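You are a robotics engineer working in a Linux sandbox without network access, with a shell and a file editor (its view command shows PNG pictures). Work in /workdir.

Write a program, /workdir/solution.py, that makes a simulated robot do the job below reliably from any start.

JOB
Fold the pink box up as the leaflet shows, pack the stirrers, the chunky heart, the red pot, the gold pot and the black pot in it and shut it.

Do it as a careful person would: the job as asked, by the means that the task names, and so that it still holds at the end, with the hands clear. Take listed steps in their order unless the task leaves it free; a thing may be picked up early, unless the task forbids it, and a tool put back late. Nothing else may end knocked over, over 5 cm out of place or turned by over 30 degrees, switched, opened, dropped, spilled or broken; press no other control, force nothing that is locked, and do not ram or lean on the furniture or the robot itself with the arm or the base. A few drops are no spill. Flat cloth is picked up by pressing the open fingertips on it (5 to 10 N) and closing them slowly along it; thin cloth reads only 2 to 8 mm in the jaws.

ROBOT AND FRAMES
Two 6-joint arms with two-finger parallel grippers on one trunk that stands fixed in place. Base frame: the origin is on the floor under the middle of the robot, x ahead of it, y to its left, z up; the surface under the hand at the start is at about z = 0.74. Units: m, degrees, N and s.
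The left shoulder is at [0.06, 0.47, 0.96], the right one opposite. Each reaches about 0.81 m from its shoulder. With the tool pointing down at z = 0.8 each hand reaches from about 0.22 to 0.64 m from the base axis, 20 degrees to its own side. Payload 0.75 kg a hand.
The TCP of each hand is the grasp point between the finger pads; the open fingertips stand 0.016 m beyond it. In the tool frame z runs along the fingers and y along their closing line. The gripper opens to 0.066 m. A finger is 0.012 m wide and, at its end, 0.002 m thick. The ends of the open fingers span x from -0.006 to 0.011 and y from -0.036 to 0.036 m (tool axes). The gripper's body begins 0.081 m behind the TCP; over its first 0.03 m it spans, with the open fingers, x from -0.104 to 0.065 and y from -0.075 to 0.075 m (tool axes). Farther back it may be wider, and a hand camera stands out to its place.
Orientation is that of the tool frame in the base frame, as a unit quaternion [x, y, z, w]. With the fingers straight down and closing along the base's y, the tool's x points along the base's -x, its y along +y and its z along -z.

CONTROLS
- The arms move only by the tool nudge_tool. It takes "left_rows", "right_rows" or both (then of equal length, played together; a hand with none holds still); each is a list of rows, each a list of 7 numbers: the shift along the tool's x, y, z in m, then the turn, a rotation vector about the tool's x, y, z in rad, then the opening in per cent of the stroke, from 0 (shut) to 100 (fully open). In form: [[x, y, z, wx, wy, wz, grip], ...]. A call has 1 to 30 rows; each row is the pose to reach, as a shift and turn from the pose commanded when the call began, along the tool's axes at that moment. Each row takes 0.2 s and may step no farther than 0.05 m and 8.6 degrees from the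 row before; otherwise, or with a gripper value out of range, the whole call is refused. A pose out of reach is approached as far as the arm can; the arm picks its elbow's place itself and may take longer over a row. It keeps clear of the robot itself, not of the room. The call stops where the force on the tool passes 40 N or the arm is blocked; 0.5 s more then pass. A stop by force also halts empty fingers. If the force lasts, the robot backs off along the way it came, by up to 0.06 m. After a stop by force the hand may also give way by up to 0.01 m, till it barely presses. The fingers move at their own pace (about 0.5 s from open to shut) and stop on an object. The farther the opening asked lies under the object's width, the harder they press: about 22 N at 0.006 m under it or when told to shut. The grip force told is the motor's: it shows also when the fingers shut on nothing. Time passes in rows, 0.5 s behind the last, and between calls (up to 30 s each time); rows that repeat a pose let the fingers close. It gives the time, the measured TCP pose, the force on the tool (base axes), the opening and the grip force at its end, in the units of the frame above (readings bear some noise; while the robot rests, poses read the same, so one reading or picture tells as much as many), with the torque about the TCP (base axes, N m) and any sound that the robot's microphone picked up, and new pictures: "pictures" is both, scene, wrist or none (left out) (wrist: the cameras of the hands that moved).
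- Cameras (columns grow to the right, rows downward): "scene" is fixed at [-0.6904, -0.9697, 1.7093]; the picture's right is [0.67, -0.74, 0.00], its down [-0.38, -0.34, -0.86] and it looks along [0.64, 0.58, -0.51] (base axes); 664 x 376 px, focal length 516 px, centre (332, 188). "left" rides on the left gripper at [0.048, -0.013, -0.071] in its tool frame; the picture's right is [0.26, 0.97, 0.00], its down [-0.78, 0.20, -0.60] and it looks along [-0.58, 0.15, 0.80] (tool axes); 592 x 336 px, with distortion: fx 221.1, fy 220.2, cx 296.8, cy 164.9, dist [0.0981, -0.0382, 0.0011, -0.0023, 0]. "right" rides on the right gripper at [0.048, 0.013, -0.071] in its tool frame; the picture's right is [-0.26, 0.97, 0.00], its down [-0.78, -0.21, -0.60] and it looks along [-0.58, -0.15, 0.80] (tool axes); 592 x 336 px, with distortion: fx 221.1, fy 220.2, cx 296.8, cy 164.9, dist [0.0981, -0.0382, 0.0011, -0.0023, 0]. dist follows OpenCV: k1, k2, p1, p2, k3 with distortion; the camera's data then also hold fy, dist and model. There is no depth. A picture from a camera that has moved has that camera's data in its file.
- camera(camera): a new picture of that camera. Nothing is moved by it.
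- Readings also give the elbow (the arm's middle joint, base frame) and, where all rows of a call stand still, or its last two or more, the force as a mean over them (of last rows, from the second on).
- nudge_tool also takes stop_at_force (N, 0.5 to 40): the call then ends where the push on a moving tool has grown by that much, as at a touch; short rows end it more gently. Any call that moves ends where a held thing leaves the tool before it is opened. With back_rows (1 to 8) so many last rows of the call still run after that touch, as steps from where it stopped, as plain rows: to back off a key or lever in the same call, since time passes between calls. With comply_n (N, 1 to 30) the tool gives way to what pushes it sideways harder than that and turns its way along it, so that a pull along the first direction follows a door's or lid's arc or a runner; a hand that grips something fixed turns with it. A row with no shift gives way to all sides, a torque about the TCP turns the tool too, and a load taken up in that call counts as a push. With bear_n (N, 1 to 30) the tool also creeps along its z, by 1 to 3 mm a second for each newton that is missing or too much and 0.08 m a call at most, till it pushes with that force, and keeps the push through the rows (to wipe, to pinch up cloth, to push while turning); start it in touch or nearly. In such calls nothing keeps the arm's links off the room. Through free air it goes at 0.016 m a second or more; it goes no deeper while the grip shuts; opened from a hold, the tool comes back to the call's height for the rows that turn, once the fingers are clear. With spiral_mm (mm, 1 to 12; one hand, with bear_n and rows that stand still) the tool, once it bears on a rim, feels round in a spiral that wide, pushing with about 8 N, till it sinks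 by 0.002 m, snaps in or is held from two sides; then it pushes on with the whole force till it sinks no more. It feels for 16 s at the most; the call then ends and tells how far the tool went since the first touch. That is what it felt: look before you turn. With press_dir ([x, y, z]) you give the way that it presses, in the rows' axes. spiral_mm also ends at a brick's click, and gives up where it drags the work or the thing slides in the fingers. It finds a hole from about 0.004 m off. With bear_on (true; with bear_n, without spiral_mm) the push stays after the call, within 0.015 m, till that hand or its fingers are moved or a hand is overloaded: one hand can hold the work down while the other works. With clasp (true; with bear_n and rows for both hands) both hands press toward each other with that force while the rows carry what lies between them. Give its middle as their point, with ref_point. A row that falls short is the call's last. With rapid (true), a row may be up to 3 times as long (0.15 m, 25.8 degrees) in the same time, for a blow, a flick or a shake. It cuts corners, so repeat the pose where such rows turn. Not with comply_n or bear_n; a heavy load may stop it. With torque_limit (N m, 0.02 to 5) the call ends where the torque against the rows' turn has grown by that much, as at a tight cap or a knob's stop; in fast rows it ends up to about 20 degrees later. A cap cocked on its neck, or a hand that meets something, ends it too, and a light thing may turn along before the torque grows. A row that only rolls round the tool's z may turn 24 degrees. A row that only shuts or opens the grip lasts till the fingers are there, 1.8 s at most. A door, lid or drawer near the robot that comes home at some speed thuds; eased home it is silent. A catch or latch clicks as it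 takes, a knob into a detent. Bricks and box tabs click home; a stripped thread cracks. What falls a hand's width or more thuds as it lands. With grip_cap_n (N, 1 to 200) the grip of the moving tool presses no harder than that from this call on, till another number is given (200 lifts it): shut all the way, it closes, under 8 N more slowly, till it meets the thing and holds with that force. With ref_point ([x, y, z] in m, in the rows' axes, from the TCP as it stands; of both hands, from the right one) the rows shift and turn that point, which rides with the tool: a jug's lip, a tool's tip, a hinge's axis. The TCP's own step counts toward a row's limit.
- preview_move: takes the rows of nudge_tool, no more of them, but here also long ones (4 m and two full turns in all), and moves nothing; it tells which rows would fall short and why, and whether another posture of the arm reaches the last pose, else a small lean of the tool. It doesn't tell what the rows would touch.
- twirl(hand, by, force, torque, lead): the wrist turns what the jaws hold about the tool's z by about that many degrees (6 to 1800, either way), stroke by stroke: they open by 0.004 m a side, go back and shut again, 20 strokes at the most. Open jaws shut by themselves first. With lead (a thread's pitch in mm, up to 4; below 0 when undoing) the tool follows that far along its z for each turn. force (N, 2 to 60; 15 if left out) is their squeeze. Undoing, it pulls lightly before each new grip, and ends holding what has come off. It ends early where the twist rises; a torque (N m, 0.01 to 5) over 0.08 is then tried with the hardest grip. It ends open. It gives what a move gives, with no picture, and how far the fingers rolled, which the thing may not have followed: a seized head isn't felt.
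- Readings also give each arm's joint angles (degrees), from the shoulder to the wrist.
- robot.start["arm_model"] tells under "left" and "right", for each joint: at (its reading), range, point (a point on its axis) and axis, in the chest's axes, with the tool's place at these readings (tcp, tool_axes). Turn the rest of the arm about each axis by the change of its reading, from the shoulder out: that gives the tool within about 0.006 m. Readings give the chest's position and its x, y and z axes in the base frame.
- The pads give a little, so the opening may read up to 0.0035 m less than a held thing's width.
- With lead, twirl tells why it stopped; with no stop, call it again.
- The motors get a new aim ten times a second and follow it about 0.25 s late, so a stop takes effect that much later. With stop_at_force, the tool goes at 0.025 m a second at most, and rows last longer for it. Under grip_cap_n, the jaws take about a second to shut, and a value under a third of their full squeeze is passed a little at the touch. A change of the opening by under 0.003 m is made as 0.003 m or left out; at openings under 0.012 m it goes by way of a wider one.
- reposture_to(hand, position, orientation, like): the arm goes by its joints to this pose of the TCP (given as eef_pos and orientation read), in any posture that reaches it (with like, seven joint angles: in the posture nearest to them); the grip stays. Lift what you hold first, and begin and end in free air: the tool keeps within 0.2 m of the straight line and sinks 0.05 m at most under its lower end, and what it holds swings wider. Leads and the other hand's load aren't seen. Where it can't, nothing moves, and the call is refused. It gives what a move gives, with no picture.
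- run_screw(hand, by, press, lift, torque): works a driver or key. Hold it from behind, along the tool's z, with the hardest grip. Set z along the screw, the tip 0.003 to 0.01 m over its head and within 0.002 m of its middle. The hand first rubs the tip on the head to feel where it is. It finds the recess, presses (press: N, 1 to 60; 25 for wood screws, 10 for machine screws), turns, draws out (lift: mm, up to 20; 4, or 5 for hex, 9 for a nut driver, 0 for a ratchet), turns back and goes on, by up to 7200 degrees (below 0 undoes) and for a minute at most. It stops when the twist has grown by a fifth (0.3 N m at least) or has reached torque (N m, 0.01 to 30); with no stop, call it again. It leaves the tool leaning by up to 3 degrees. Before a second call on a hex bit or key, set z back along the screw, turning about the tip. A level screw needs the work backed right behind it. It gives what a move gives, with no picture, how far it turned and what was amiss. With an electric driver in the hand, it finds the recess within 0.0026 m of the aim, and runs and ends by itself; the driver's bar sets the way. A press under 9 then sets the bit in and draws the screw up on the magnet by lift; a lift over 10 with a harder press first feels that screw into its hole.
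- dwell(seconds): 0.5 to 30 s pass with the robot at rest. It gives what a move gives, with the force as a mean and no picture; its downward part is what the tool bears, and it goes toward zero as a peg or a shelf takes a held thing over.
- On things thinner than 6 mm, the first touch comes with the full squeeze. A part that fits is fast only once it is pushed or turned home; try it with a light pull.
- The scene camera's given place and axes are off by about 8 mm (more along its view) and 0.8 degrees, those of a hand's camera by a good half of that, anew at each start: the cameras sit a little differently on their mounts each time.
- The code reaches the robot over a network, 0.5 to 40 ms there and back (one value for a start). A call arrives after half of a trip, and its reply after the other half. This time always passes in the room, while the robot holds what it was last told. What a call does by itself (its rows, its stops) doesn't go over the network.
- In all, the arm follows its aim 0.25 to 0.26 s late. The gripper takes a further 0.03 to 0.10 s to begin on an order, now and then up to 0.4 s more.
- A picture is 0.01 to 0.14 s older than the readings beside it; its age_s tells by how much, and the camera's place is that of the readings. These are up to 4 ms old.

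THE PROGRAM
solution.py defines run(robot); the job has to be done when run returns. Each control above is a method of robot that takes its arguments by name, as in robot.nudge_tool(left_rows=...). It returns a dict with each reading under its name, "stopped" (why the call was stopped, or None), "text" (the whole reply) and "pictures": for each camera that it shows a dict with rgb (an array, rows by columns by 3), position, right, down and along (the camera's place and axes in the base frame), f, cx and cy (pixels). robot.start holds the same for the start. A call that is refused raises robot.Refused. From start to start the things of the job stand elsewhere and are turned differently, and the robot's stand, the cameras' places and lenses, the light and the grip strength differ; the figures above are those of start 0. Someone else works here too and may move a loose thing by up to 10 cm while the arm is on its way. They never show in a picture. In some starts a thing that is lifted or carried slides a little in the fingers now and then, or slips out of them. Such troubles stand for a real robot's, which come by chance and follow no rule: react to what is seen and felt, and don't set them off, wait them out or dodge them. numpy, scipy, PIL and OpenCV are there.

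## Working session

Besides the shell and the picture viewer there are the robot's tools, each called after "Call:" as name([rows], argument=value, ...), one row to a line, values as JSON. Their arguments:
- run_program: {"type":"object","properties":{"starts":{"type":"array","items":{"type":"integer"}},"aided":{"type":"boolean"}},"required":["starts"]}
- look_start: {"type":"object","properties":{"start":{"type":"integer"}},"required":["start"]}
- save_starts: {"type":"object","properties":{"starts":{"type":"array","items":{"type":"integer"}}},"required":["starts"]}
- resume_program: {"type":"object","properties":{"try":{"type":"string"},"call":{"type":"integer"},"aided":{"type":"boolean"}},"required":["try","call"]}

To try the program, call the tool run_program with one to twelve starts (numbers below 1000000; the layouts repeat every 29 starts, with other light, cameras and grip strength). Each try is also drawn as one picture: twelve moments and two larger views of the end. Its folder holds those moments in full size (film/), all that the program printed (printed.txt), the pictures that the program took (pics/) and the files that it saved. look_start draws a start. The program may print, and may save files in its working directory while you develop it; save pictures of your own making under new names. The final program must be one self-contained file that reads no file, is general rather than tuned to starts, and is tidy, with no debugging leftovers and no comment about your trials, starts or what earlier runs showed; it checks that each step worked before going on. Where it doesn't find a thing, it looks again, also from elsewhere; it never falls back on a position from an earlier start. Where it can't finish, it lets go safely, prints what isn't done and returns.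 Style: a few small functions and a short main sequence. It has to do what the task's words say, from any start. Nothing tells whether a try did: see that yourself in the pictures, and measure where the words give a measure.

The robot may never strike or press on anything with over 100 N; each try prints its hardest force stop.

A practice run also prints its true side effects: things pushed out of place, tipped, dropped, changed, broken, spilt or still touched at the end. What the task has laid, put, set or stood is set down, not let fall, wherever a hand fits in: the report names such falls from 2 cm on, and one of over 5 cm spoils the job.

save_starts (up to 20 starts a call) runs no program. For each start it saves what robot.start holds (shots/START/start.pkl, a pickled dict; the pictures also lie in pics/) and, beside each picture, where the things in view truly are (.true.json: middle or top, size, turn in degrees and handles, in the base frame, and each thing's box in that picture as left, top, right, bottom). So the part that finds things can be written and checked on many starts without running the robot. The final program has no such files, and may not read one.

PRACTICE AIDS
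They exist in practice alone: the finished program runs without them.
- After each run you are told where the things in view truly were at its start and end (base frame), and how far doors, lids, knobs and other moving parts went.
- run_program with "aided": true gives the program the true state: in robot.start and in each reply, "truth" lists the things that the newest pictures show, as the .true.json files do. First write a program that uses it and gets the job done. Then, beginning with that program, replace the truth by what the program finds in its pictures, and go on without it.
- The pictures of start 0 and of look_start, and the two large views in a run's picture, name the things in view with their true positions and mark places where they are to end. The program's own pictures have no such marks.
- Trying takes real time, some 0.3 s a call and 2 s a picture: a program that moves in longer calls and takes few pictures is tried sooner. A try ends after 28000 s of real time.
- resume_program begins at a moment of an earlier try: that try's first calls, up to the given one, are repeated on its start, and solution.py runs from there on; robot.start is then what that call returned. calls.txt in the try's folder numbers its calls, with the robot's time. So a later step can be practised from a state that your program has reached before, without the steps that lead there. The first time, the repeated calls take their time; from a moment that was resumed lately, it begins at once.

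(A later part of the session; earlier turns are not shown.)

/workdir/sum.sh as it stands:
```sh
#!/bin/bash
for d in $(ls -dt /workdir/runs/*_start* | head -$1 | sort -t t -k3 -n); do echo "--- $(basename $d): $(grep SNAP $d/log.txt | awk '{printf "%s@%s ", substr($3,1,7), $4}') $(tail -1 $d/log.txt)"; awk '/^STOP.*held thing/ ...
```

```bash
cd /workdir && ls && wc -l v2/*.py && cat b2.sh && ./sum.sh 8
```

```text
__pycache__
b2.sh
base_torque.py
build.sh
clear.py
dev.py
fit0.py
fit1.py
fit2.py
fit3.py
fit4.py
fit5.py
fit6.py
fit7.py
hist.py
last.sh
mont.py
old
pics
roll.sh
runs
shots
solution.py
src
start0
sum.sh
tmp
v2
  216 v2/arm.py
   72 v2/base.py
   35 v2/box.py
   89 v2/calib.py
   25 v2/cam.py
   69 v2/dev.py
  105 v2/devrun.py
   27 v2/e1.py
   11 v2/final.py
  354 v2/fold.py
   33 v2/hands.py
   21 v2/main.py
  116 v2/model.py
  121 v2/pack.py
   85 v2/shut.py
    3 v2/steps.py
   57 v2/things.py
  153 v2/track.py
 1592 total
#!/bin/bash
# usage: [EXP=file] b2.sh [until-step|-] [RUN(068s20 or 068) step]
cd /workdir
R=""; if [ -n "$2" ]; then case $2 in *s*) R=/workdir/runs/${2/s/_start};; *) R=$(ls -d /workdir/runs/$2_start*);; esac; fi
{ for f in base cam arm model hands track calib box fold $(cat v2/MORE 2>/dev/null) devrun $EXP steps; do cat v2/$f.py; done; echo "UNTIL='$1'"; if [ -n "$R" ]; then echo "RESUME='$R/state_$3.pkl'"; grep "SNAP $3" $R/log.txt >&2; else echo "RESUME=None"; fi; } > solution.py
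python3 -m py_compile solution.py
--- 076_start16: raise_s@28 fold_ea@188 raise_f@252 roll_in@287 crease_@485 raise_b@661 pack@682 shut@786 end@821  real 849 cpu 86
s172 s458 
--- 076_start29: raise_s@28 fold_ea@192 raise_f@256 roll_in@291 crease_@347 raise_b@515 pack@536 shut@638 end@673  real 713 cpu 74
s149 
--- 076_start30: raise_s@28 fold_ea@175 raise_f@239 roll_in@274 crease_@334 raise_b@539 pack@561  real 813 cpu 112
s304 SHORT610(l,(row 6: the arm would meet the robot's body) OFF611l SHORT612(l,(row 1: the arm would meet the robot's body) SHORT614(l,(row 1: the arm would meet the robot's body) SHORT616(l,(row 2: the arm would meet the robot's body) SHORT618(l,(row 1: the arm would meet the robot's body) SHORT626(l,(row 6: the arm would meet the robot's body) OFF627l OFF643l OFF659l OFF675l 
<run_path>.Trouble: the chunky heart cannot be put in the box
<run_path>.Trouble: the chunky heart cannot be put in the box
<run_path>.Trouble: the chunky heart cannot be put in the box
--- 076_start32: raise_s@28 fold_ea@176 raise_f@240 roll_in@275 crease_@330 raise_b@517 pack@538 shut@646 end@681  real 711 cpu 76
s484 
--- 076_start40: raise_s@28 fold_ea@192 raise_f@256 roll_in@291 crease_@346 raise_b@554 pack@575 shut@678 end@713  real 767 cpu 75
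s388 FORCE448 FORCE452 FORCE456 
--- 076_start42: raise_s@28 fold_ea@207 raise_f@271 roll_in@306 crease_@459 raise_b@677 pack@699 shut@823 end@858  real 862 cpu 85
s172 s173 s189 s190 s338 FORCE438 FORCE541 FORCE570 s593 s594 
--- 076_start49: raise_s@28 fold_ea@194 raise_f@258 roll_in@293 crease_@348 raise_b@569 pack@590 shut@692 end@727  real 763 cpu 77
s178 FORCE377 FORCE449 FORCE452 FORCE455 FORCE501 
--- 076_start50: raise_s@28 fold_ea@193 raise_f@257 roll_in@292 crease_@351 raise_b@565 pack@586 shut@705 end@740  real 766 cpu 78
s102 s323 s391 FORCE466 
```

```bash
cd /workdir && cat v2/base.py v2/cam.py v2/arm.py v2/model.py
```

```text
from contextlib import suppress

import cv2
import numpy as np
from scipy import ndimage
from scipy.spatial import cKDTree
from scipy.spatial.transform import Rotation as Rot

HANDS = ("left", "right")
SIGN = {"left": -1.0, "right": 1.0}
TABLE = 0.74
UPPER, FORE, HAND = np.hypot(0.0594, 0.3), 0.3, 0.2
UPPER_LEAN = np.arctan2(0.0594, 0.3)
TOOL0 = np.array([[0, 0, 1.0], [0, 1, 0], [-1, 0, 0]])
LIMITS = np.radians([[-175, 175], [-104, 70], [2, 178], [-168, 168], [-105, 126], [-168, 168]])

def rx(a):
    c, s = np.cos(a), np.sin(a)
    return np.array([[1, 0, 0], [0, c, -s], [0, s, c]])
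def ry(a):
    c, s = np.cos(a), np.sin(a)
    return np.array([[c, 0, s], [0, 1, 0], [-s, 0, c]])
def rz(a):
    c, s = np.cos(a), np.sin(a)
    return np.array([[c, -s, 0], [s, c, 0], [0, 0, 1]])
def unit(v):
    v = np.asarray(v, float)
    return v / np.linalg.norm(v)
def pose(R=np.eye(3), p=(0, 0, 0)):
    T = np.eye(4)
    T[:3, :3], T[:3, 3] = R, p
    return T
def inv(T):
    return pose(T[:3, :3].T, -T[:3, :3].T @ T[:3, 3])
def apply(T, pts):
    return np.asarray(pts, float) @ T[:3, :3].T + T[:3, 3]
def rotvec(R):
    return Rot.from_matrix(R).as_rotvec()
def rotmat(v):
    return cv2.Rodrigues(np.asarray(v, float))[0]
def shoulder(hand):
    return np.array([0.06, -0.47 * SIGN[hand], 0.96])

def fk(hand, q):
    s = SIGN[hand]
    R = rz(s * q[0])
    elbow = shoulder(hand) + R @ ry(q[1] + UPPER_LEAN)[:, 2] * UPPER
    R = R @ ry(q[1] + q[2] - np.pi / 2)
    wrist = elbow + R[:, 0] * FORE
    R = R @ rx(s * q[3]) @ ry(q[4]) @ rx(s * q[5])
    return pose(R @ TOOL0, wrist + R[:, 0] * HAND)

def ik(hand, T, near=None):
    s = SIGN[hand]
    w = T[:3, 3] - HAND * T[:3, 2] - shoulder(hand)
    d = np.linalg.norm(w)
    if d > UPPER + FORE - 1e-4:
        return None
    yaw = np.arctan2(w[1], w[0])
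    line = np.arctan2(np.hypot(w[0], w[1]), w[2])
    q2 = line - np.arccos((UPPER**2 + d * d - FORE**2) / (2 * UPPER * d)) - UPPER_LEAN
    fore = line + np.arccos((FORE**2 + d * d - UPPER**2) / (2 * FORE * d))
    M = (rz(yaw) @ ry(fore - np.pi / 2)).T @ T[:3, :3] @ TOOL0.T
    q4, q5, q6 = np.arctan2(M[1, 0], -M[2, 0]), np.arccos(np.clip(M[0, 0], -1, 1)), np.arctan2(M[0, 1], M[0, 2])
    return np.array([s * yaw, q2, fore - q2, s * q4, q5, s * q6])

def joints(reply, hand):
    return np.radians(np.delete(reply[hand + "_joint angles"], 2))

def down(yaw=0.0, pitch=0.0, roll=0.0):
    """tool down, tool -x toward azimuth yaw; pitch tilts the fingers toward that azimuth"""
    return rz(np.radians(yaw)) @ ry(-np.radians(pitch)) @ rx(np.radians(roll)) @ np.diag([-1.0, 1, -1])

def cam_pose(pic):
    R = np.column_stack([pic["right"], pic["down"], pic["along"]])
    u, _, vt = np.linalg.svd(R)
    return pose(u @ vt, pic["position"])

def project(pic, pts):
    """Pixels of points given in the camera's frame."""
    z = np.maximum(pts[..., 2], 1e-4)
    x, y = pts[..., 0] / z, pts[..., 1] / z
    if "dist" in pic:
        k1, k2, p1, p2, k3 = pic["dist"]
        r2 = np.minimum(x * x + y * y, 2.6)
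        k = 1 + r2 * (k1 + r2 * (k2 + r2 * k3))
        x, y = x * k + 2 * p1 * x * y + p2 * (r2 + 2 * x * x), y * k + p1 * (r2 + 2 * y * y) + 2 * p2 * x * y
    return np.stack([pic["f"] * x + pic["cx"], pic.get("fy", pic["f"]) * y + pic["cy"]], -1)

def top_view(pic, T, xs, ys, z=0.0):
    """The picture resampled on the plane z of the frame in which the camera has the pose T."""
    X, Y = np.meshgrid(xs, ys)
    pts = apply(inv(T), np.stack([X, Y, np.full_like(X, z)], -1))
    uv = project(pic, pts).astype(np.float32)
    h, w = pic["rgb"].shape[:2]
    ok = (pts[..., 2] > 0.02) & (uv[..., 0] > 1) & (uv[..., 0] < w - 2) & (uv[..., 1] > 1) & (uv[..., 1] < h - 2)
    return cv2.remap(pic["rgb"], uv[..., 0], uv[..., 1], cv2.INTER_LINEAR), ok

# ---------------------------------------------------------------- arms
STROKE = 0.066
TIP = np.array([0.004, 0.0, 0.016])
COMPLIANCE = np.array([0.007, 0.0038, 0.0044, 0.025, 0.027, 0.05])
FRICTION = np.radians([0.27, 0.53, 0.46, 0.15, 0.15, 0.3])

class Trouble(Exception):
    """A step that cannot be carried out."""

def twist(x):
    return pose(rotmat(x[:3]), x[3:6])

def blend(A, B, t):
    return pose(A[:3, :3] @ rotmat(t * rotvec(A[:3, :3].T @ B[:3, :3])), A[:3, 3] + t * (B[:3, 3] - A[:3, 3]))

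def apart(A, B):
    return np.linalg.norm(A[:3, 3] - B[:3, 3]), np.linalg.norm(rotvec(A[:3, :3].T @ B[:3, :3]))

def subdivide(ways, step, turn):
    """Marks (leg, fraction) that cut lists of poses into steps of at most the given length and turn."""
    marks = []
    for i, legs in enumerate(zip(*[zip(way, way[1:]) for way in ways])):
        n = int(max(max(d / step, a / turn) for d, a in (apart(*leg) for leg in legs))) + 1
        marks += [(i, (k + 1) / n) for k in range(n)]
    return marks

def read_pose(reply, hand):
    return pose(Rot.from_quat(reply[hand + "_orientation"]).as_matrix(), reply[hand + "_eef_pos"])

def leverage(hand, q):
    """How far the weight of the arm acts from the shoulder, the elbow and the wrist."""
    fore = np.sin(q[1] + q[2])
    wrist = fore * np.cos(q[4]) + np.cos(q[1] + q[2]) * np.sin(q[4]) * np.cos(q[3])
    return np.array([0, 0.5 * np.sin(q[1] + UPPER_LEAN) + 0.5 * fore - 0.8, fore - 0.9, 0, wrist, 0])

def droop(q):
    """How far the soft joints hang below their command."""
    fore, back = np.sin(q[1] + q[2]), np.cos(q[1] + q[2])
    hand = fore * np.cos(q[4]) + back * np.sin(q[4]) * np.cos(q[3])
    return np.radians([0, 0.78 * np.sin(q[1] + UPPER_LEAN) + 0.62 * fore + 0.18 * hand, 0.69 * fore,
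                       -0.7 * fore * np.sin(q[4]) * np.sin(q[3]), 0.33 * (fore * np.cos(q[3]) * np.cos(q[4]) + back * np.sin(q[4])), 0])

def give(hand, q, force):
    """How far the command has to lead the joints for the fingertips to push with a force."""
    if not force.any():
        return 0.0
    tip = apply(fk(hand, q), TIP)
    return COMPLIANCE * [(apply(fk(hand, q + 1e-6 * e), TIP) - tip) @ force * 1e6 for e in np.eye(6)]

def true_joints(hand, q, error):
    return q + error[:6] + np.array([0, error[6], error[7], 0, error[8], 0]) * leverage(hand, q)

class Arm:
    """One arm: its calibration, its last command and its last reading."""

    def __init__(self, hand, start):
        self.hand = hand
        self.error = np.zeros(15)
        self.mount = inv(read_pose(start, hand)) @ cam_pose(start["pictures"][hand])
        self.grip, self.push, self.known = STROKE, np.zeros(3), False
        self.note(start)

    def note(self, reply):
        self.read, self.q = read_pose(reply, self.hand), joints(reply, self.hand)
        self.gap, self.squeeze = reply[self.hand + "_finger_gap"], reply[self.hand + "_gripper_force"]
        self.force = np.array(reply[self.hand + "_contact_force"])

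    def correction(self, q, error=None):
        return fk(self.hand, true_joints(self.hand, q, self.error if error is None else error)) @ inv(fk(self.hand, q))

    def tool(self):
        return self.correction(self.q) @ self.read

    def motors(self, T):
        q = ik(self.hand, T)
        if q is not None:
            q = q - (true_joints(self.hand, q - self.error[:6], self.error) - q + self.error[:6])
        return q

    def reaches(self, T, margin=0.04):
        q = self.motors(T)
        return q is not None and bool(np.all(q > LIMITS[:, 0] + margin) and np.all(q < LIMITS[:, 1] - margin)) and q[2] > 0.3 and q[4] > 0.12

    def must_reach(self, path):
        if not all(self.reaches(T, 0.0) for T in path):
            raise Trouble(f"the {self.hand} arm does not reach {path[-1][:3, 3].round(3)}")

    def way_to(self, T):
        """Poses on the way to a pose, with the wrist rolling the way that its stop allows."""
        self.must_reach([T])
        roll = SIGN[self.hand] * (self.motors(T)[5] - self.aim_q[5])
        return [blend(self.aim @ pose(rz(roll)), T, t) @ pose(rz(roll * (t - 1))) for t in np.linspace(0, 1, 9)[1:]]

    def commands(self, path, push=None):
        """Commanded poses for a path of true poses, leading each joint by its friction and load."""
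        out, before = [], self.push
        self.push = before if push is None else np.array(push, float)
        for i, T in enumerate(path):
            q = self.motors(T)
            self.lead = np.clip(self.lead + (q - self.aim_q) / np.radians(0.15), -1, 1)
            self.aim, self.aim_q = T, q
            force = before + (self.push - before) * (i + 1) / len(path)
            out.append(fk(self.hand, q + self.lead * FRICTION - droop(q) + give(self.hand, q, force)))
        return out

class Rig:
    """The robot with both arms."""

    def __init__(self, robot):
        self.robot = robot
        self.clicks, self.stopped = 0, None
        self.left, self.right = self.arms = [Arm(hand, robot.start) for hand in HANDS]
        self.regain(self.arms)

    def call(self, name, **args):
        reply = getattr(self.robot, name)(**args)
        self.clicks += str(reply.get("heard")).count("click")
        for arm in self.arms:
            if arm.hand + "_eef_pos" in reply:
                arm.note(reply)
        return reply

    def send(self, plans, **options):
        """Plays equally long lists of (commanded pose, opening), one per arm; tells whether they ran to their end."""
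        ways = {arm: [arm.cmd] + [T for T, _ in plan] for arm, plan in plans.items()}
        marks = subdivide(ways.values(), 0.048, 0.145)
        plans = {arm: [(blend(ways[arm][i], plan[i][0], t), plan[i][1]) for i, t in marks] for arm, plan in plans.items()}
        count = len(marks)
        for first in range(0, count, 30):
            args = {}
            for arm, plan in plans.items():
                part = plan[first:first + 30]
                steps = [(inv(arm.cmd) @ T, gap) for T, gap in part]
                args[arm.hand + "_rows"] = [[*map(float, D[:3, 3]), *map(float, rotvec(D[:3, :3])), float(np.clip(100 * gap / STROKE, 0, 100))] for D, gap in steps]
                arm.cmd, arm.grip = part[-1]
            reply = self.call("nudge_tool", **args, **options)
            if reply["stopped"] or "out of reach" in reply["text"]:
                self.regain(plans, self.arms if reply["stopped"] else ())
                self.stopped = reply["stopped"] or "out of reach"
                return False
        self.stopped = None
        return True

    def regain(self, halted, others=()):
        """After a stop the commands are not known: sets them anew where the hands stand. The other hands then push again."""
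        for arm in self.arms:
            if arm in halted or arm in others:
                self.hold(arm)
        for arm in halted:
            arm.push = np.zeros(3)
        for arm in others:
            if arm.push.any():
                self.press(arm, arm.push)

    def wait(self, seconds):
        stopped = self.call("dwell", seconds=seconds)["stopped"]
        if stopped:
            self.regain([arm for arm in self.arms if arm.hand in stopped], self.arms)

    def move(self, paths, speed=0.03, gaps={}, pushes={}, **options):
        """Leads the arms through their lists of true poses, at most `speed` metres a row.

        An arm's opening is one value or one for each pose; its push grows evenly to the given force."""
        legs = max(len(p) for p in paths.values())
        ways = {arm: [arm.aim] + list(p) + list(p[-1:]) * (legs - len(p)) for arm, p in paths.items()}
        marks = subdivide(ways.values(), min(speed, 0.034), min(0.115, 8 * speed))
        paths, plans = {arm: [blend(w[i], w[i + 1], t) for i, t in marks] for arm, w in ways.items()}, {}
        for arm, path in paths.items():
            arm.must_reach(path)
        for arm, path in paths.items():
            gap = gaps.get(arm, arm.grip)
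            openings = np.interp([i + t for i, t in marks], range(legs + 1), [arm.grip, *gap] if np.ndim(gap) else [gap] * (legs + 1))
            plans[arm] = list(zip(arm.commands(path, pushes.get(arm)), openings))
        return self.send(plans, **options)

    def go(self, arm, *poses, gap=None, push=None, **options):
        return self.move({arm: poses}, gaps={} if gap is None else {arm: gap}, pushes={arm: push}, **options)

    def insist(self, arm, T, rows=1, **options):
        """Goes to a pose and stays there for some rows, also if sliding contact ends the call on the way."""
        for _ in range(5):
            self.go(arm, *[T] * rows, **options)
            if "left the tool" not in str(self.stopped):
                return

    def swing(self, arm, T, **options):
        """Goes to a pose in free air."""
        if not arm.known:
            self.hold(arm)
        done = self.go(arm, *arm.way_to(T), **options)
        if apart(arm.tool(), T)[0] > 0.009: log("OFF", self.robot.n, arm.hand, (arm.tool() - T)[:3, 3])
        return done

    def press(self, arm, force):
        return self.go(arm, arm.aim, arm.aim, push=force)

    def hold(self, arm):
        """Commands the joints to stay where they are, which makes the command known exactly; in a tight spot that is refused."""
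        arm.cmd, arm.aim, arm.aim_q, arm.lead, arm.known = arm.read, arm.tool(), arm.q, np.zeros(6), False
        cmd = fk(arm.hand, arm.q - droop(arm.q))
        with suppress(self.robot.Refused):
            self.call("reposture_to", hand=arm.hand, position=cmd[:3, 3].tolist(), orientation=Rot.from_matrix(cmd[:3, :3]).as_quat().tolist(), like=np.degrees(np.insert(arm.q, 2, 0)).tolist())
            arm.cmd, arm.known = cmd, True

    def park(self, arm):
        """Takes a hand up and aside."""
        if apart(arm.aim, PARK[arm.hand])[0] > 0.05:
            if arm.aim[2, 3] < TABLE + 0.12:
                self.go(arm, within_reach(arm, raised(arm.aim, TABLE + 0.13 - arm.aim[2, 3])), push=np.zeros(3))
            self.swing(arm, PARK[arm.hand])

    def look(self, source):
        """A new picture from an arm's camera or from the scene's."""
        name = getattr(source, "hand", source)
        return View(self.call("camera", camera=name)["pictures"][name], source if isinstance(source, Arm) else None)

# ---------------------------------------------------------------- the box's shape
CARD = 0.0026
SIDE = {1: "right", -1: "left"}
END = {1: "back", -1: "front"}

def mirrored(half):
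    return half + [(-x, y) for x, y in half[::-1]]

def design():
    """Each panel's parent and its outline in the flat blank (mm); the outline's last and first corner lie on the crease."""
    panels = {"base": (None, mirrored([(96.5, -86.5), (96.5, 86.5)])),
              "front wall": ("base", mirrored([(97.5, -86.5), (97.5, -137.5)])),
              "wall top": ("front wall", mirrored([(95.5, -137.5), (95.5, -144.4)])),
              "inner wall": ("wall top", mirrored([(93.6, -144.4), (91.6, -193.8), (70, -193.8), (66, -196.7), (38, -196.7), (34, -193.8)])),
              "back wall": ("base", mirrored([(96.3, 86.5), (96.3, 137.7)])),
              "lid": ("back wall", mirrored([(92.4, 137.7), (92.4, 300.5)])),
              "lid flap": ("lid", mirrored([(87.7, 300.5), (75.6, 344.1)]))}
    for s, side in SIDE.items():
        wing = [(92.4, 141.7), (111.2, 153), (124.4, 170.3), (135.2, 191.5), (135.2, 278), (92.4, 294.8)]
        panels[f"{side} lid wing"] = ("lid", [(s * x, y) for x, y in wing])
        panels[f"{side} side"] = ("base", [(s * x, y) for x, y in [(96.5, -83.2), (147.7, -83.2), (147.7, 83.2), (96.5, 83.2)]])
        for t, end in END.items():
            ear = [(100, 83.2), (100, 142.7), (135.7, 142.7), (145.8, 122.8), (145.8, 83.2)]
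            panels[f"{side} {end} ear"] = (f"{side} side", [(s * x, t * y) for x, y in ear])
    return panels

class Panel:
    """A panel of the blank, with its crease and points along its edges."""

    def __init__(self, name, parent, outline):
        self.name, self.parent = name, parent
        self.outline = np.c_[outline, np.zeros(len(outline))] / 1000
        a, b = self.outline[0], self.outline[-1]
        middle = self.outline.mean(0)
        self.pivot = (a + b) / 2 + Z * CARD / 2
        self.outward = unit(np.cross(Z, b - a))
        self.outward *= np.sign(self.outward @ (middle - a))
        self.width = ((self.outline - a) @ self.outward).max()
        self.points, self.along = along_lines(zip(self.outline, np.roll(self.outline, -1, 0)), 0.004)
        self.normals = np.cross(self.along, Z)
        self.normals *= np.sign(((self.points - middle) * self.normals).sum(1))[:, None]

    def fold(self, degrees):
        R = rotmat(np.radians(degrees) * np.cross(self.outward, Z))
        return pose(R, self.pivot - R @ self.pivot)

def along_lines(lines, spacing):
    """Points spread over line segments, with the segments' directions."""
    pts, dirs = [], []
    for a, b in lines:
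        n = int(np.linalg.norm(b - a) / spacing) - 1
        pts += [a + (b - a) * (i + 1) / (n + 1) for i in range(n)]
        dirs += [unit(b - a)] * n
    return np.array(pts), np.array(dirs)

X, Y, Z = np.eye(3)
PANELS = {name: Panel(name, *entry) for name, entry in design().items()}

def cell_of(pts):
    """The index of points of the flat blank in its map."""
    return np.clip(pts[:, 1] * 2000 + 420, 0, 1139).astype(int), np.clip(pts[:, 0] * 2000 + 320, 0, 639).astype(int)

def blank_map():
    labels = np.full((1140, 640), -1, np.int16)
    for i, panel in enumerate(PANELS.values()):
        cv2.fillPoly(labels, [np.column_stack(cell_of(panel.outline)[::-1]).astype(np.int32)], i)
    return labels

BLANK = blank_map()
OWNER = np.concatenate([[i] * len(p.points) for i, p in enumerate(PANELS.values())])
POINTS, ALONG, NORMALS = (np.vstack([getattr(p, part) for p in PANELS.values()]) for part in ("points", "along", "normals"))
CUT = BLANK[cell_of(POINTS + 0.0015 * NORMALS)] < 0

def frames(angles):
    """Where each panel lies in the box's frame for the given angles of the creases."""
    found = {None: np.eye(4)}
    for name, panel in PANELS.items():
        found[name] = found[panel.parent] @ panel.fold(angles[name]) if angles.get(name) else found[panel.parent]
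    return np.array(list(found.values())[1:])

def turned(Ts, vectors):
    return np.einsum("nij,nj->ni", Ts[:, :3, :3], vectors)

def placed(Ts, pts):
    return turned(Ts, pts) + Ts[:, :3, 3]

def first_hit(Ts, eye, targets):
    """How far along the rays from the eye, as a share of the way to each target, the box is met."""
    nearest = np.full(len(targets), np.inf)
    for i, T in enumerate(Ts):
        start, rays = (eye - T[:3, 3]) @ T[:3, :3], (targets - eye) @ T[:3, :3]
        share = (np.clip(start[2], 0, CARD) - start[2]) / (rays[:, 2] + 1e-12)
        hit = (share > 0) & (BLANK[cell_of(start + share[:, None] * rays)] == i)
        nearest[hit] = np.minimum(nearest[hit], share[hit])
    return nearest

def visible_edges(Ts, eye, pixel):
    """The edges at which pink borders on a cut face or on the background, seen from the eye; `pixel` is a pixel's angle.

    Gives their panels, their points in the blank and, in the box's frame, the way from the pink side across them."""
    owner = np.tile(OWNER, 2)
    upper = np.repeat([1.0, -1.0], len(OWNER))
    flat_pts = np.tile(POINTS, (2, 1)) + (upper[:, None] > 0) * CARD * Z
    pts, along, normal = placed(Ts[owner], flat_pts), turned(Ts[owner], np.tile(ALONG, (2, 1))), turned(Ts[owner], np.tile(NORMALS, (2, 1)))
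    face, sight = Ts[owner, :3, 2] * upper[:, None], pts - eye
    reach = np.linalg.norm(sight, axis=1)
    across = np.cross(sight, along)
    across /= np.linalg.norm(across, axis=1, keepdims=True) + 1e-12
    on_cut = np.tile(CUT, 2) & ((sight * normal).sum(1) < 0) & (CARD * np.abs((across * face).sum(1)) > pixel * reach)
    across *= np.sign((across * np.where(on_cut[:, None], -face, normal)).sum(1))[:, None]
    step = across * (pixel * reach)[:, None]
    pink, close, beyond = (first_hit(Ts, eye, pts + k * step) for k in (-3, 0.6, 4))
    outline = ((sight * face).sum(1) < 0) & np.isinf(close) & np.isinf(beyond)
    ok = np.isfinite(pink) & (outline | on_cut & (close > 1 - 0.004 / reach))
    return owner[ok], flat_pts[ok], along[ok], across[ok], on_cut[ok]
```

```bash
cd /workdir && cat v2/hands.py v2/track.py v2/calib.py v2/box.py
```

```text
# ---------------------------------------------------------------- hand poses
def hand_at(frame, tip, pointing, closing, offset=0.0):
    """The tool pose that puts a fingertip, `offset` along the closing line from the middle, on a point of the frame."""
    z = unit(pointing)
    y = unit(closing - z * np.dot(closing, z))
    R = np.column_stack([np.cross(y, z), y, z])
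    return frame @ pose(R, np.asarray(tip, float) - R @ (TIP + [0, offset, 0]))

def slant(toward, degrees):
    """Down, leaning so that the tip goes toward a level direction."""
    a = np.radians(degrees)
    return np.sin(a) * unit([toward[0], toward[1], 0]) + [0, 0, -np.cos(a)]

def raised(T, height):
    return pose(T[:3, :3], T[:3, 3] + [0, 0, height])

def tip_of(arm, frame, offset=0.0):
    return apply(inv(frame) @ arm.tool(), TIP + [0, offset, 0])

def shifted(T, shift):
    return pose(T[:3, :3], T[:3, 3] + shift)

def at_ease(arm, T):
    return arm.reaches(T) and arm.motors(T)[2] > 0.52

def within_reach(arm, T):
    """The pose, drawn back toward the shoulder till the arm reaches it with ease."""
    for _ in range(40):
        if at_ease(arm, T):
            break
        T = shifted(T, 0.01 * unit((shoulder(arm.hand) - T[:3, 3]) * [1, 1, 0]))
    return T

# ---------------------------------------------------------------- finding the box in pictures
FINGER = np.array([(-1, 0, 16), (9, 0, 16), (9, 2, 16), (-1, 2, 16), (18, 20, -24), (-25, 0, -50), (26, 0, -50), (28, 36, -50), (-25, 36, -50)]) / 1000
CAMERA_SPREAD = np.array([0.008, 0.008, 0.008, 0.002, 0.002, 0.002])

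class View:
    """A picture, with the arm's joints and opening if a hand took it."""

    def __init__(self, pic, arm=None):
        self.pic, self.arm, self.told = pic, arm, cam_pose(pic)
        r, g, b = np.moveaxis(pic["rgb"].astype(np.float32), 2, 0)
        self.pink, self.value = np.minimum(r - g, 1.5 * (r + b - 2 * g)), np.maximum(r, np.maximum(g, b))
        self.open = np.ones(r.shape, np.uint8)
        if arm is not None:
            self.q = arm.q
            for side in (1, -1):
                corners = (FINGER + Y * arm.gap / 2) * [1, side, 1]
                hull = np.vstack([np.linspace(a, b, 6) for a in corners for b in corners])
                cv2.fillConvexPoly(self.open, cv2.convexHull(self.pixels(arm.mount @ twist(arm.error[9:]), hull).astype(np.int32)), 0)
        self.open = cv2.erode(self.open, np.ones((7, 7), np.uint8), borderValue=0).astype(np.float32)

    def camera(self, error=None):
        if self.arm is None:
            return self.told
        error = self.arm.error if error is None else error
        return self.arm.correction(self.q, error) @ self.told @ twist(error[9:])

    def pixels(self, T, pts):
        return project(self.pic, apply(inv(T), pts))

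    def shows(self, T, pts):
        local = apply(inv(T), pts)
        ahead = (local[..., 2] > 0.03) & (np.hypot(local[..., 0], local[..., 1]) < 1.5 * local[..., 2])
        return ahead & (sample(self.open, project(self.pic, local)) > 0.5)

def sample(image, xy):
    rows = np.clip(xy, -9, 9999).astype(np.float32).reshape(-1, xy.shape[-2], 2)
    return cv2.remap(image, rows, None, cv2.INTER_LINEAR, borderMode=cv2.BORDER_REPLICATE).reshape(xy.shape[:-1])

def cross_lines(view, T, pts, along, across, reach):
    """Pixel lines across projected edges, their directions and the offsets of their samples."""
    uv = view.pixels(T, pts)
    tangent = view.pixels(T, pts + along * 1e-3) - uv
    normal = tangent[:, ::-1] * [-1, 1] / (np.linalg.norm(tangent, axis=1, keepdims=True) + 1e-9)
    normal *= np.sign(((view.pixels(T, pts + across * 1e-3) - uv) * normal).sum(1))[:, None]
    steps = np.arange(-reach - 4, reach + 4.01, 0.5)
    return uv[:, None] + steps[:, None] * normal[:, None], normal, steps

def peaks(strength, weight, xy):
    """The peak on each line that weighs most, to a fraction of a pixel, and whether there is one."""
    score = weight * ((strength >= np.roll(strength, 1, 1)) & (strength > np.roll(strength, -1, 1)))
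    i, k = score.argmax(1).clip(1, strength.shape[1] - 2), np.arange(len(xy))
    a, b, c = strength[k, i - 1], strength[k, i], strength[k, i + 1]
    shift = np.clip(0.5 * (a - c) / np.minimum(a - 2 * b + c, -1e-6), -1, 1)
    return xy[k, i] + shift[:, None] * (xy[k, i + 1] - xy[k, i]), score[k, i] > 0

class Match:
    """The box's edges as they are found within `reach` pixels of where a camera at T in its frame expects them."""

    def __init__(self, view, T, angles, reach):
        Ts = frames(angles)
        owner, flat_pts, along, across, _ = visible_edges(Ts, T[:3, 3], 1 / view.pic["f"])
        pts = placed(Ts[owner], flat_pts)
        cells = np.c_[view.pixels(T, pts) // 3, flat_pts[:, 2]]
        keep = np.intersect1d(np.unique(cells, axis=0, return_index=True)[1], np.flatnonzero(view.shows(T, pts)))
        if len(keep) == 0:
            keep = [0]
        xy, normal, steps = cross_lines(view, T, pts[keep], along[keep], across[keep], reach)
        pink, value = sample(view.pink, xy), sample(view.value, xy)
        fall = -ndimage.gaussian_filter1d(pink, 1.6, axis=1, order=1)
        within = np.roll(pink, 4, 1)
        allowed = (within > 0.15 * (np.roll(value, 4, 1) + 20)) & (fall > 0.045 * within) & (sample(view.open, xy) > 0.5) & (np.abs(steps) <= reach)
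        weight = allowed * np.minimum(fall / np.maximum(within, 1), 0.12) / (1 + (steps / reach)**2)
        found, ok = peaks(fall, weight, xy)
        dark = (value.max(1) < 70) & (pink.max(1) < 12)
        self.view, self.expected = view, owner[keep][~dark]
        self.owner, self.pts, self.found, self.normal = owner[keep][ok], flat_pts[keep][ok], found[ok], normal[ok]

    def keep(self, chosen):
        self.owner, self.pts, self.found, self.normal = (part[chosen] for part in (self.owner, self.pts, self.found, self.normal))

    def misfit(self, T, angles):
        return ((self.view.pixels(T, placed(frames(angles)[self.owner], self.pts)) - self.found) * self.normal).sum(1)

def solve(residuals, spread, scale, start=None, rounds=5):
    """Robust least squares with a normal prior of the given spread around zero."""
    x = np.zeros(len(spread)) if start is None else np.array(start, float)
    for _ in range(rounds):
        r = residuals(x)
        J = np.column_stack([(residuals(x + 1e-3 * s * e) - r) * 1e3 for s, e in zip(spread, np.eye(len(x)))])
        z = x / spread
        for _ in range(6):
            w = 1 / (scale**2 + (r + J @ (z - x / spread))**2) / 4
            z = np.linalg.solve(J.T @ (w[:, None] * J) + np.eye(len(x)), J.T @ (w * (J @ (x / spread) - r)))
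        done, x = np.abs(z - x / spread).max() < 0.02, z * spread
        if done:
            break
    return x

def flat(x, y, yaw):
    return pose(rz(yaw), [x, y, TABLE])

def planar(T):
    return np.array([T[0, 3], T[1, 3], np.arctan2(T[1, 0], T[0, 0]) % (2 * np.pi)])

def slid(T, x):
    return T @ pose(rz(x[2]), [x[0], x[1], 0])

class Fit:
    """The box's place and creases that suit a picture best, sought from a guess.

    `frame` is the place as the arm that looked has to take it, with the errors of its calibration."""

    def __init__(self, view, place, angles, loose=(), reaches=(14, 8, 4, 2.5), slack=1.0):
        names = [name for name in PANELS if name in loose or angles.get(name)]
        spread = np.r_[0.01, 0.01, 0.06, CAMERA_SPREAD * slack, [15 if name in loose else 2 for name in names]]
        camera, x = view.camera(), np.zeros(len(spread))
        def state(x):
            return inv(slid(place, x)) @ camera @ twist(x[3:9]), {**angles, **{name: angles.get(name, 0) + a for name, a in zip(names, x[9:])}}
        def residuals(x):
            T, now = state(x)
            return np.r_[self.match.misfit(T, now), np.repeat([min(now[name] + 1, 0) for name in names], 8)]
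        for reach in reaches:
            self.match = Match(view, *state(x), reach)
            x = solve(residuals, spread, reach / 5, x, 2)
        T, self.angles = state(x)
        self.match.keep(np.abs(self.match.misfit(T, self.angles)) < 1.0)
        self.place, self.frame = slid(place, x), camera @ inv(T)
        found, expected = len(self.match.owner), len(self.match.expected)
        self.share, self.score = found / (expected + 20), 2 * found - expected - 2 * np.sum((x / spread)**2)

def surface(angles, spacing=0.017):
    """Points spread over the panels, in the box's frame."""
    xs, ys = np.meshgrid(np.arange(-0.144, 0.15, spacing), np.arange(-0.19, 0.345, spacing))
    pts = np.c_[xs.ravel(), ys.ravel(), np.full(xs.size, CARD / 2)]
    owner = BLANK[cell_of(pts)]
    return placed(frames(angles)[owner[owner >= 0]], pts[owner >= 0])

def search(view, near, angles, span):
    """The place within `span` of a guess at which the box covers the most pink and the least of other colours."""
    is_pink = view.pink > 0.15 * (view.value + 20)
    evidence = cv2.GaussianBlur(view.open * (is_pink - 2.0 * (~is_pink & (view.value > 70))).astype(np.float32), (0, 0), 2)
    pts, camera = surface(angles).astype(np.float32), inv(view.camera())
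    for step, turn, count in ((0.016, 0.1, int(span / 0.016)), (0.004, 0.02, 5)):
        shifts = step * np.mgrid[-count:count + 1, -count:count + 1, 0:1].reshape(3, -1).T
        tried = []
        for yaw in turn * np.arange(-8, 9):
            T = slid(near, [0, 0, yaw])
            local = (apply(camera @ T, pts) + (shifts @ camera[:3, :3].T)[:, None]).astype(np.float32)
            scores = (sample(evidence, project(view.pic, local)) * (local[..., 2] > 0.6 * np.hypot(local[..., 0], local[..., 1]))).mean(1)
            tried.append((scores.max(), shifted(T, shifts[scores.argmax()])))
        score, near = max(tried, key=lambda entry: entry[0])
    return near, score

# ---------------------------------------------------------------- calibrating both arms on the flat blank
FINGER_LINES = np.array([[(-0.8, 32.9, 16), (8.9, 32.9, 15.9)], [(-14.6, 36.5, -24), (-0.8, 32.9, 16)], [(8.9, 35.1, 16), (17.2, 51.5, -24)]]) / 1000
FINGER_POINTS, FINGER_ALONG = along_lines([*FINGER_LINES, *(FINGER_LINES * [1, -1, 1])], 0.0018)
ARM_SPREAD = np.r_[np.radians([1, 1, 1, 3, 3, 3, 1, 0.7, 0.5, 0.4, 0.4, 0.4]), [0.004] * 3]
PARK = {"left": pose(down(-45), [0.3, 0.27, 0.98]), "right": pose(down(45), [0.3, -0.3, 1.0])}
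# hand, spot on the blank, the hand's yaw, pitch and roll, and the camera's distance
SIGHTS = [("right", (0, 0.0), 0, -8, 0, 0.32), ("right", (0, 0.2), -25, -12, 0, 0.25), ("right", (0.02, 0.14), 90, 10, 0, 0.25),
          ("right", (0.02, -0.02), 120, 15, 15, 0.22), ("right", (0, -0.08), 70, 0, -15, 0.2),
          ("left", (0, -0.1), -75, 0, 0, 0.3), ("left", (0, -0.1), -20, 0, -15, 0.25), ("left", (0, -0.13), -80, 0, 0, 0.18),
          ("left", (0, 0.0), -80, 30, 0, 0.27), ("left", (0.02, -0.12), -135, 5, 15, 0.24), ("right", (0.06, 0.1), 40, 25, 0, 0.2)]

class Fingers:
    """The edges of the dark open fingers in a hand's picture, which tell how its camera sits."""

    def __init__(self, view):
        self.view, self.offset = view, np.zeros(6)
        outward = FINGER_POINTS - (FINGER[:4].mean(0) + [0, 0.038, -0.03]) * np.where(FINGER_POINTS[:, 1:2] > 0, 1, [1, -1, 1])
        for reach in (26, 16, 8, 4, 3):
            xy, normal, steps = cross_lines(view, view.arm.mount @ twist(self.offset), FINGER_POINTS, FINGER_ALONG, outward, reach)
            value = sample(view.value, xy)
            rise = ndimage.gaussian_filter1d(value, 2, axis=1, order=1)
            found, ok = peaks(rise, rise * (rise > 4) * (np.roll(value, 7, 1) < 75) * (np.abs(steps) <= reach), xy)
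            self.pts, self.found, self.normal = FINGER_POINTS[ok], found[ok], normal[ok]
            self.offset = solve(self.misfit, ARM_SPREAD[9:], reach / 10, self.offset)
        self.count = np.sum(np.abs(self.misfit(self.offset)) < 0.5)

    def misfit(self, offset):
        return ((self.view.pixels(self.view.arm.mount @ twist(offset), self.pts) - self.found) * self.normal).sum(1)

def adjust(rig, place, matches, fingers):
    """Fits both arms' errors and the blank's place to all matched pictures; gives the place and the worst picture's misfit."""
    def misfits(x):
        errors = {rig.left: x[:15], rig.right: x[15:30]}
        return ([m.misfit(inv(slid(place, x[30:])) @ m.view.camera(errors[m.view.arm]), {}) for m in matches]
                + [2 * f.misfit(errors[arm][9:]) for arm, f in fingers.items()])
    x = np.r_[rig.left.error, rig.right.error, np.zeros(3)]
    for scale in (5, 0.7):
        x = solve(lambda x: np.concatenate(misfits(x)), np.r_[ARM_SPREAD, ARM_SPREAD, 0.1, 0.1, 0.3], scale, x)
    for arm, error in zip(rig.arms, (x[:15], x[15:30])):
        arm.error = error
        arm.aim = fk(arm.hand, true_joints(arm.hand, arm.aim_q, error))
    return slid(place, x[30:]), max(np.median(np.abs(r)) for r in misfits(x)[:len(matches)])

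def viewpoint(arm, target, yaw, pitch, roll, distance):
    """The pose from which the hand's camera sees a point just before its fingertips."""
    R = down(yaw, pitch, roll)
    return within_reach(arm, pose(R, target - R @ (unit([-0.36, 0, 0.93]) * distance + arm.mount[:3, 3])))

def find_blank(views):
    return max((search(view, flat(0.38, -0.08, np.pi), {}, 0.24) for view in views), key=lambda found: found[1])[0]

def sight_blank(rig, place, fingers):
    """Looks at the blank from many sides; gives its place if all pictures agree."""
    matches, worst = [], np.inf
    for hand, spot, *how in SIGHTS:
        arm, other = (rig.left, rig.right) if hand == "left" else (rig.right, rig.left)
        T = viewpoint(arm, apply(place, [*spot, 0]), *how)
        if not arm.reaches(T):
            continue
        rig.park(other)
        rig.swing(arm, T, gap=STROKE)
        view = rig.look(arm)
        fingers[arm] = max(fingers[arm], Fingers(view), key=lambda seen: seen.count)
        fit = Fit(view, place, {}, slack=3)
        if fit.share < 0.6:
            fit = Fit(view, search(view, place, {}, 0.1)[0], {}, reaches=(24, 14, 8, 4, 2.5), slack=5)
        if fit.share > 0.6:
            matches.append(fit.match)
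            place, worst = adjust(rig, place, matches, fingers)
        log("sight", hand, fingers[arm].count, round(fit.share, 2), round(worst, 2))
    enough = all(sum(m.view.arm is arm for m in matches) >= 3 for arm in rig.arms)
    return place if enough and worst < 2 else None

def calibrate(rig):
    pictures = rig.robot.start["pictures"]
    fingers = {arm: Fingers(View(pictures[arm.hand], arm)) for arm in rig.arms}
    for arm in rig.arms:
        arm.error[9:] = fingers[arm].offset
    views = [View(pictures["scene"]), View(pictures["right"], rig.right)]
    for _ in range(3):
        place = sight_blank(rig, find_blank(views), fingers)
        if place is not None:
            return place
        for arm in rig.arms:
            arm.error[:9] = 0
            rig.park(arm)
        views = [rig.look("scene"), rig.look(rig.right)]
    raise Trouble("the blank is not found")

# ---------------------------------------------------------------- keeping track of the box
class Box:
    """What is known of the box: its place on the table and the angles of its creases."""

    def __init__(self, rig, place):
        self.rig, self.place, self.angles = rig, place, {}

    def fit(self, view, place, guesses):
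        return max((Fit(view, place, {**self.angles, **guess}, guess) for guess in guesses or [{}]), key=lambda fit: fit.score)

    def look(self, arm, hand, *guesses):
        """Finds the box from a pose of the hand in its frame, with guesses for the creases that may have moved.

        Gives the box's frame for this arm. Where the box is not where it was, it is sought, also from higher up."""
        for height in (0, 0, 0.1, 0, 0.18, 0):
            self.rig.swing(arm, within_reach(arm, raised(self.place @ hand, height)), gap=STROKE)
            view = self.rig.look(arm)
            fit = self.fit(view, self.place, guesses)
            if fit.share < 0.65:
                fit = max(fit, self.fit(view, search(view, self.place, self.angles, 0.16)[0], guesses), key=lambda fit: fit.score)
            moved = apart(fit.place, self.place)[0]
            note(self, view, fit, guesses)
            if fit.share > 0.58:
                self.place, self.angles = fit.place, fit.angles
                if moved < 0.025 and not height:
                    return fit.frame
        raise Trouble("the box is not found")

def above(x, y, height, closing=X, lean=0):
    """A pose from which a hand looks at the box."""
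    return hand_at(np.eye(4), [x, y, height], slant(Y, lean), closing)

def either(name, angles):
    return [{name: angle} for angle in angles]
```

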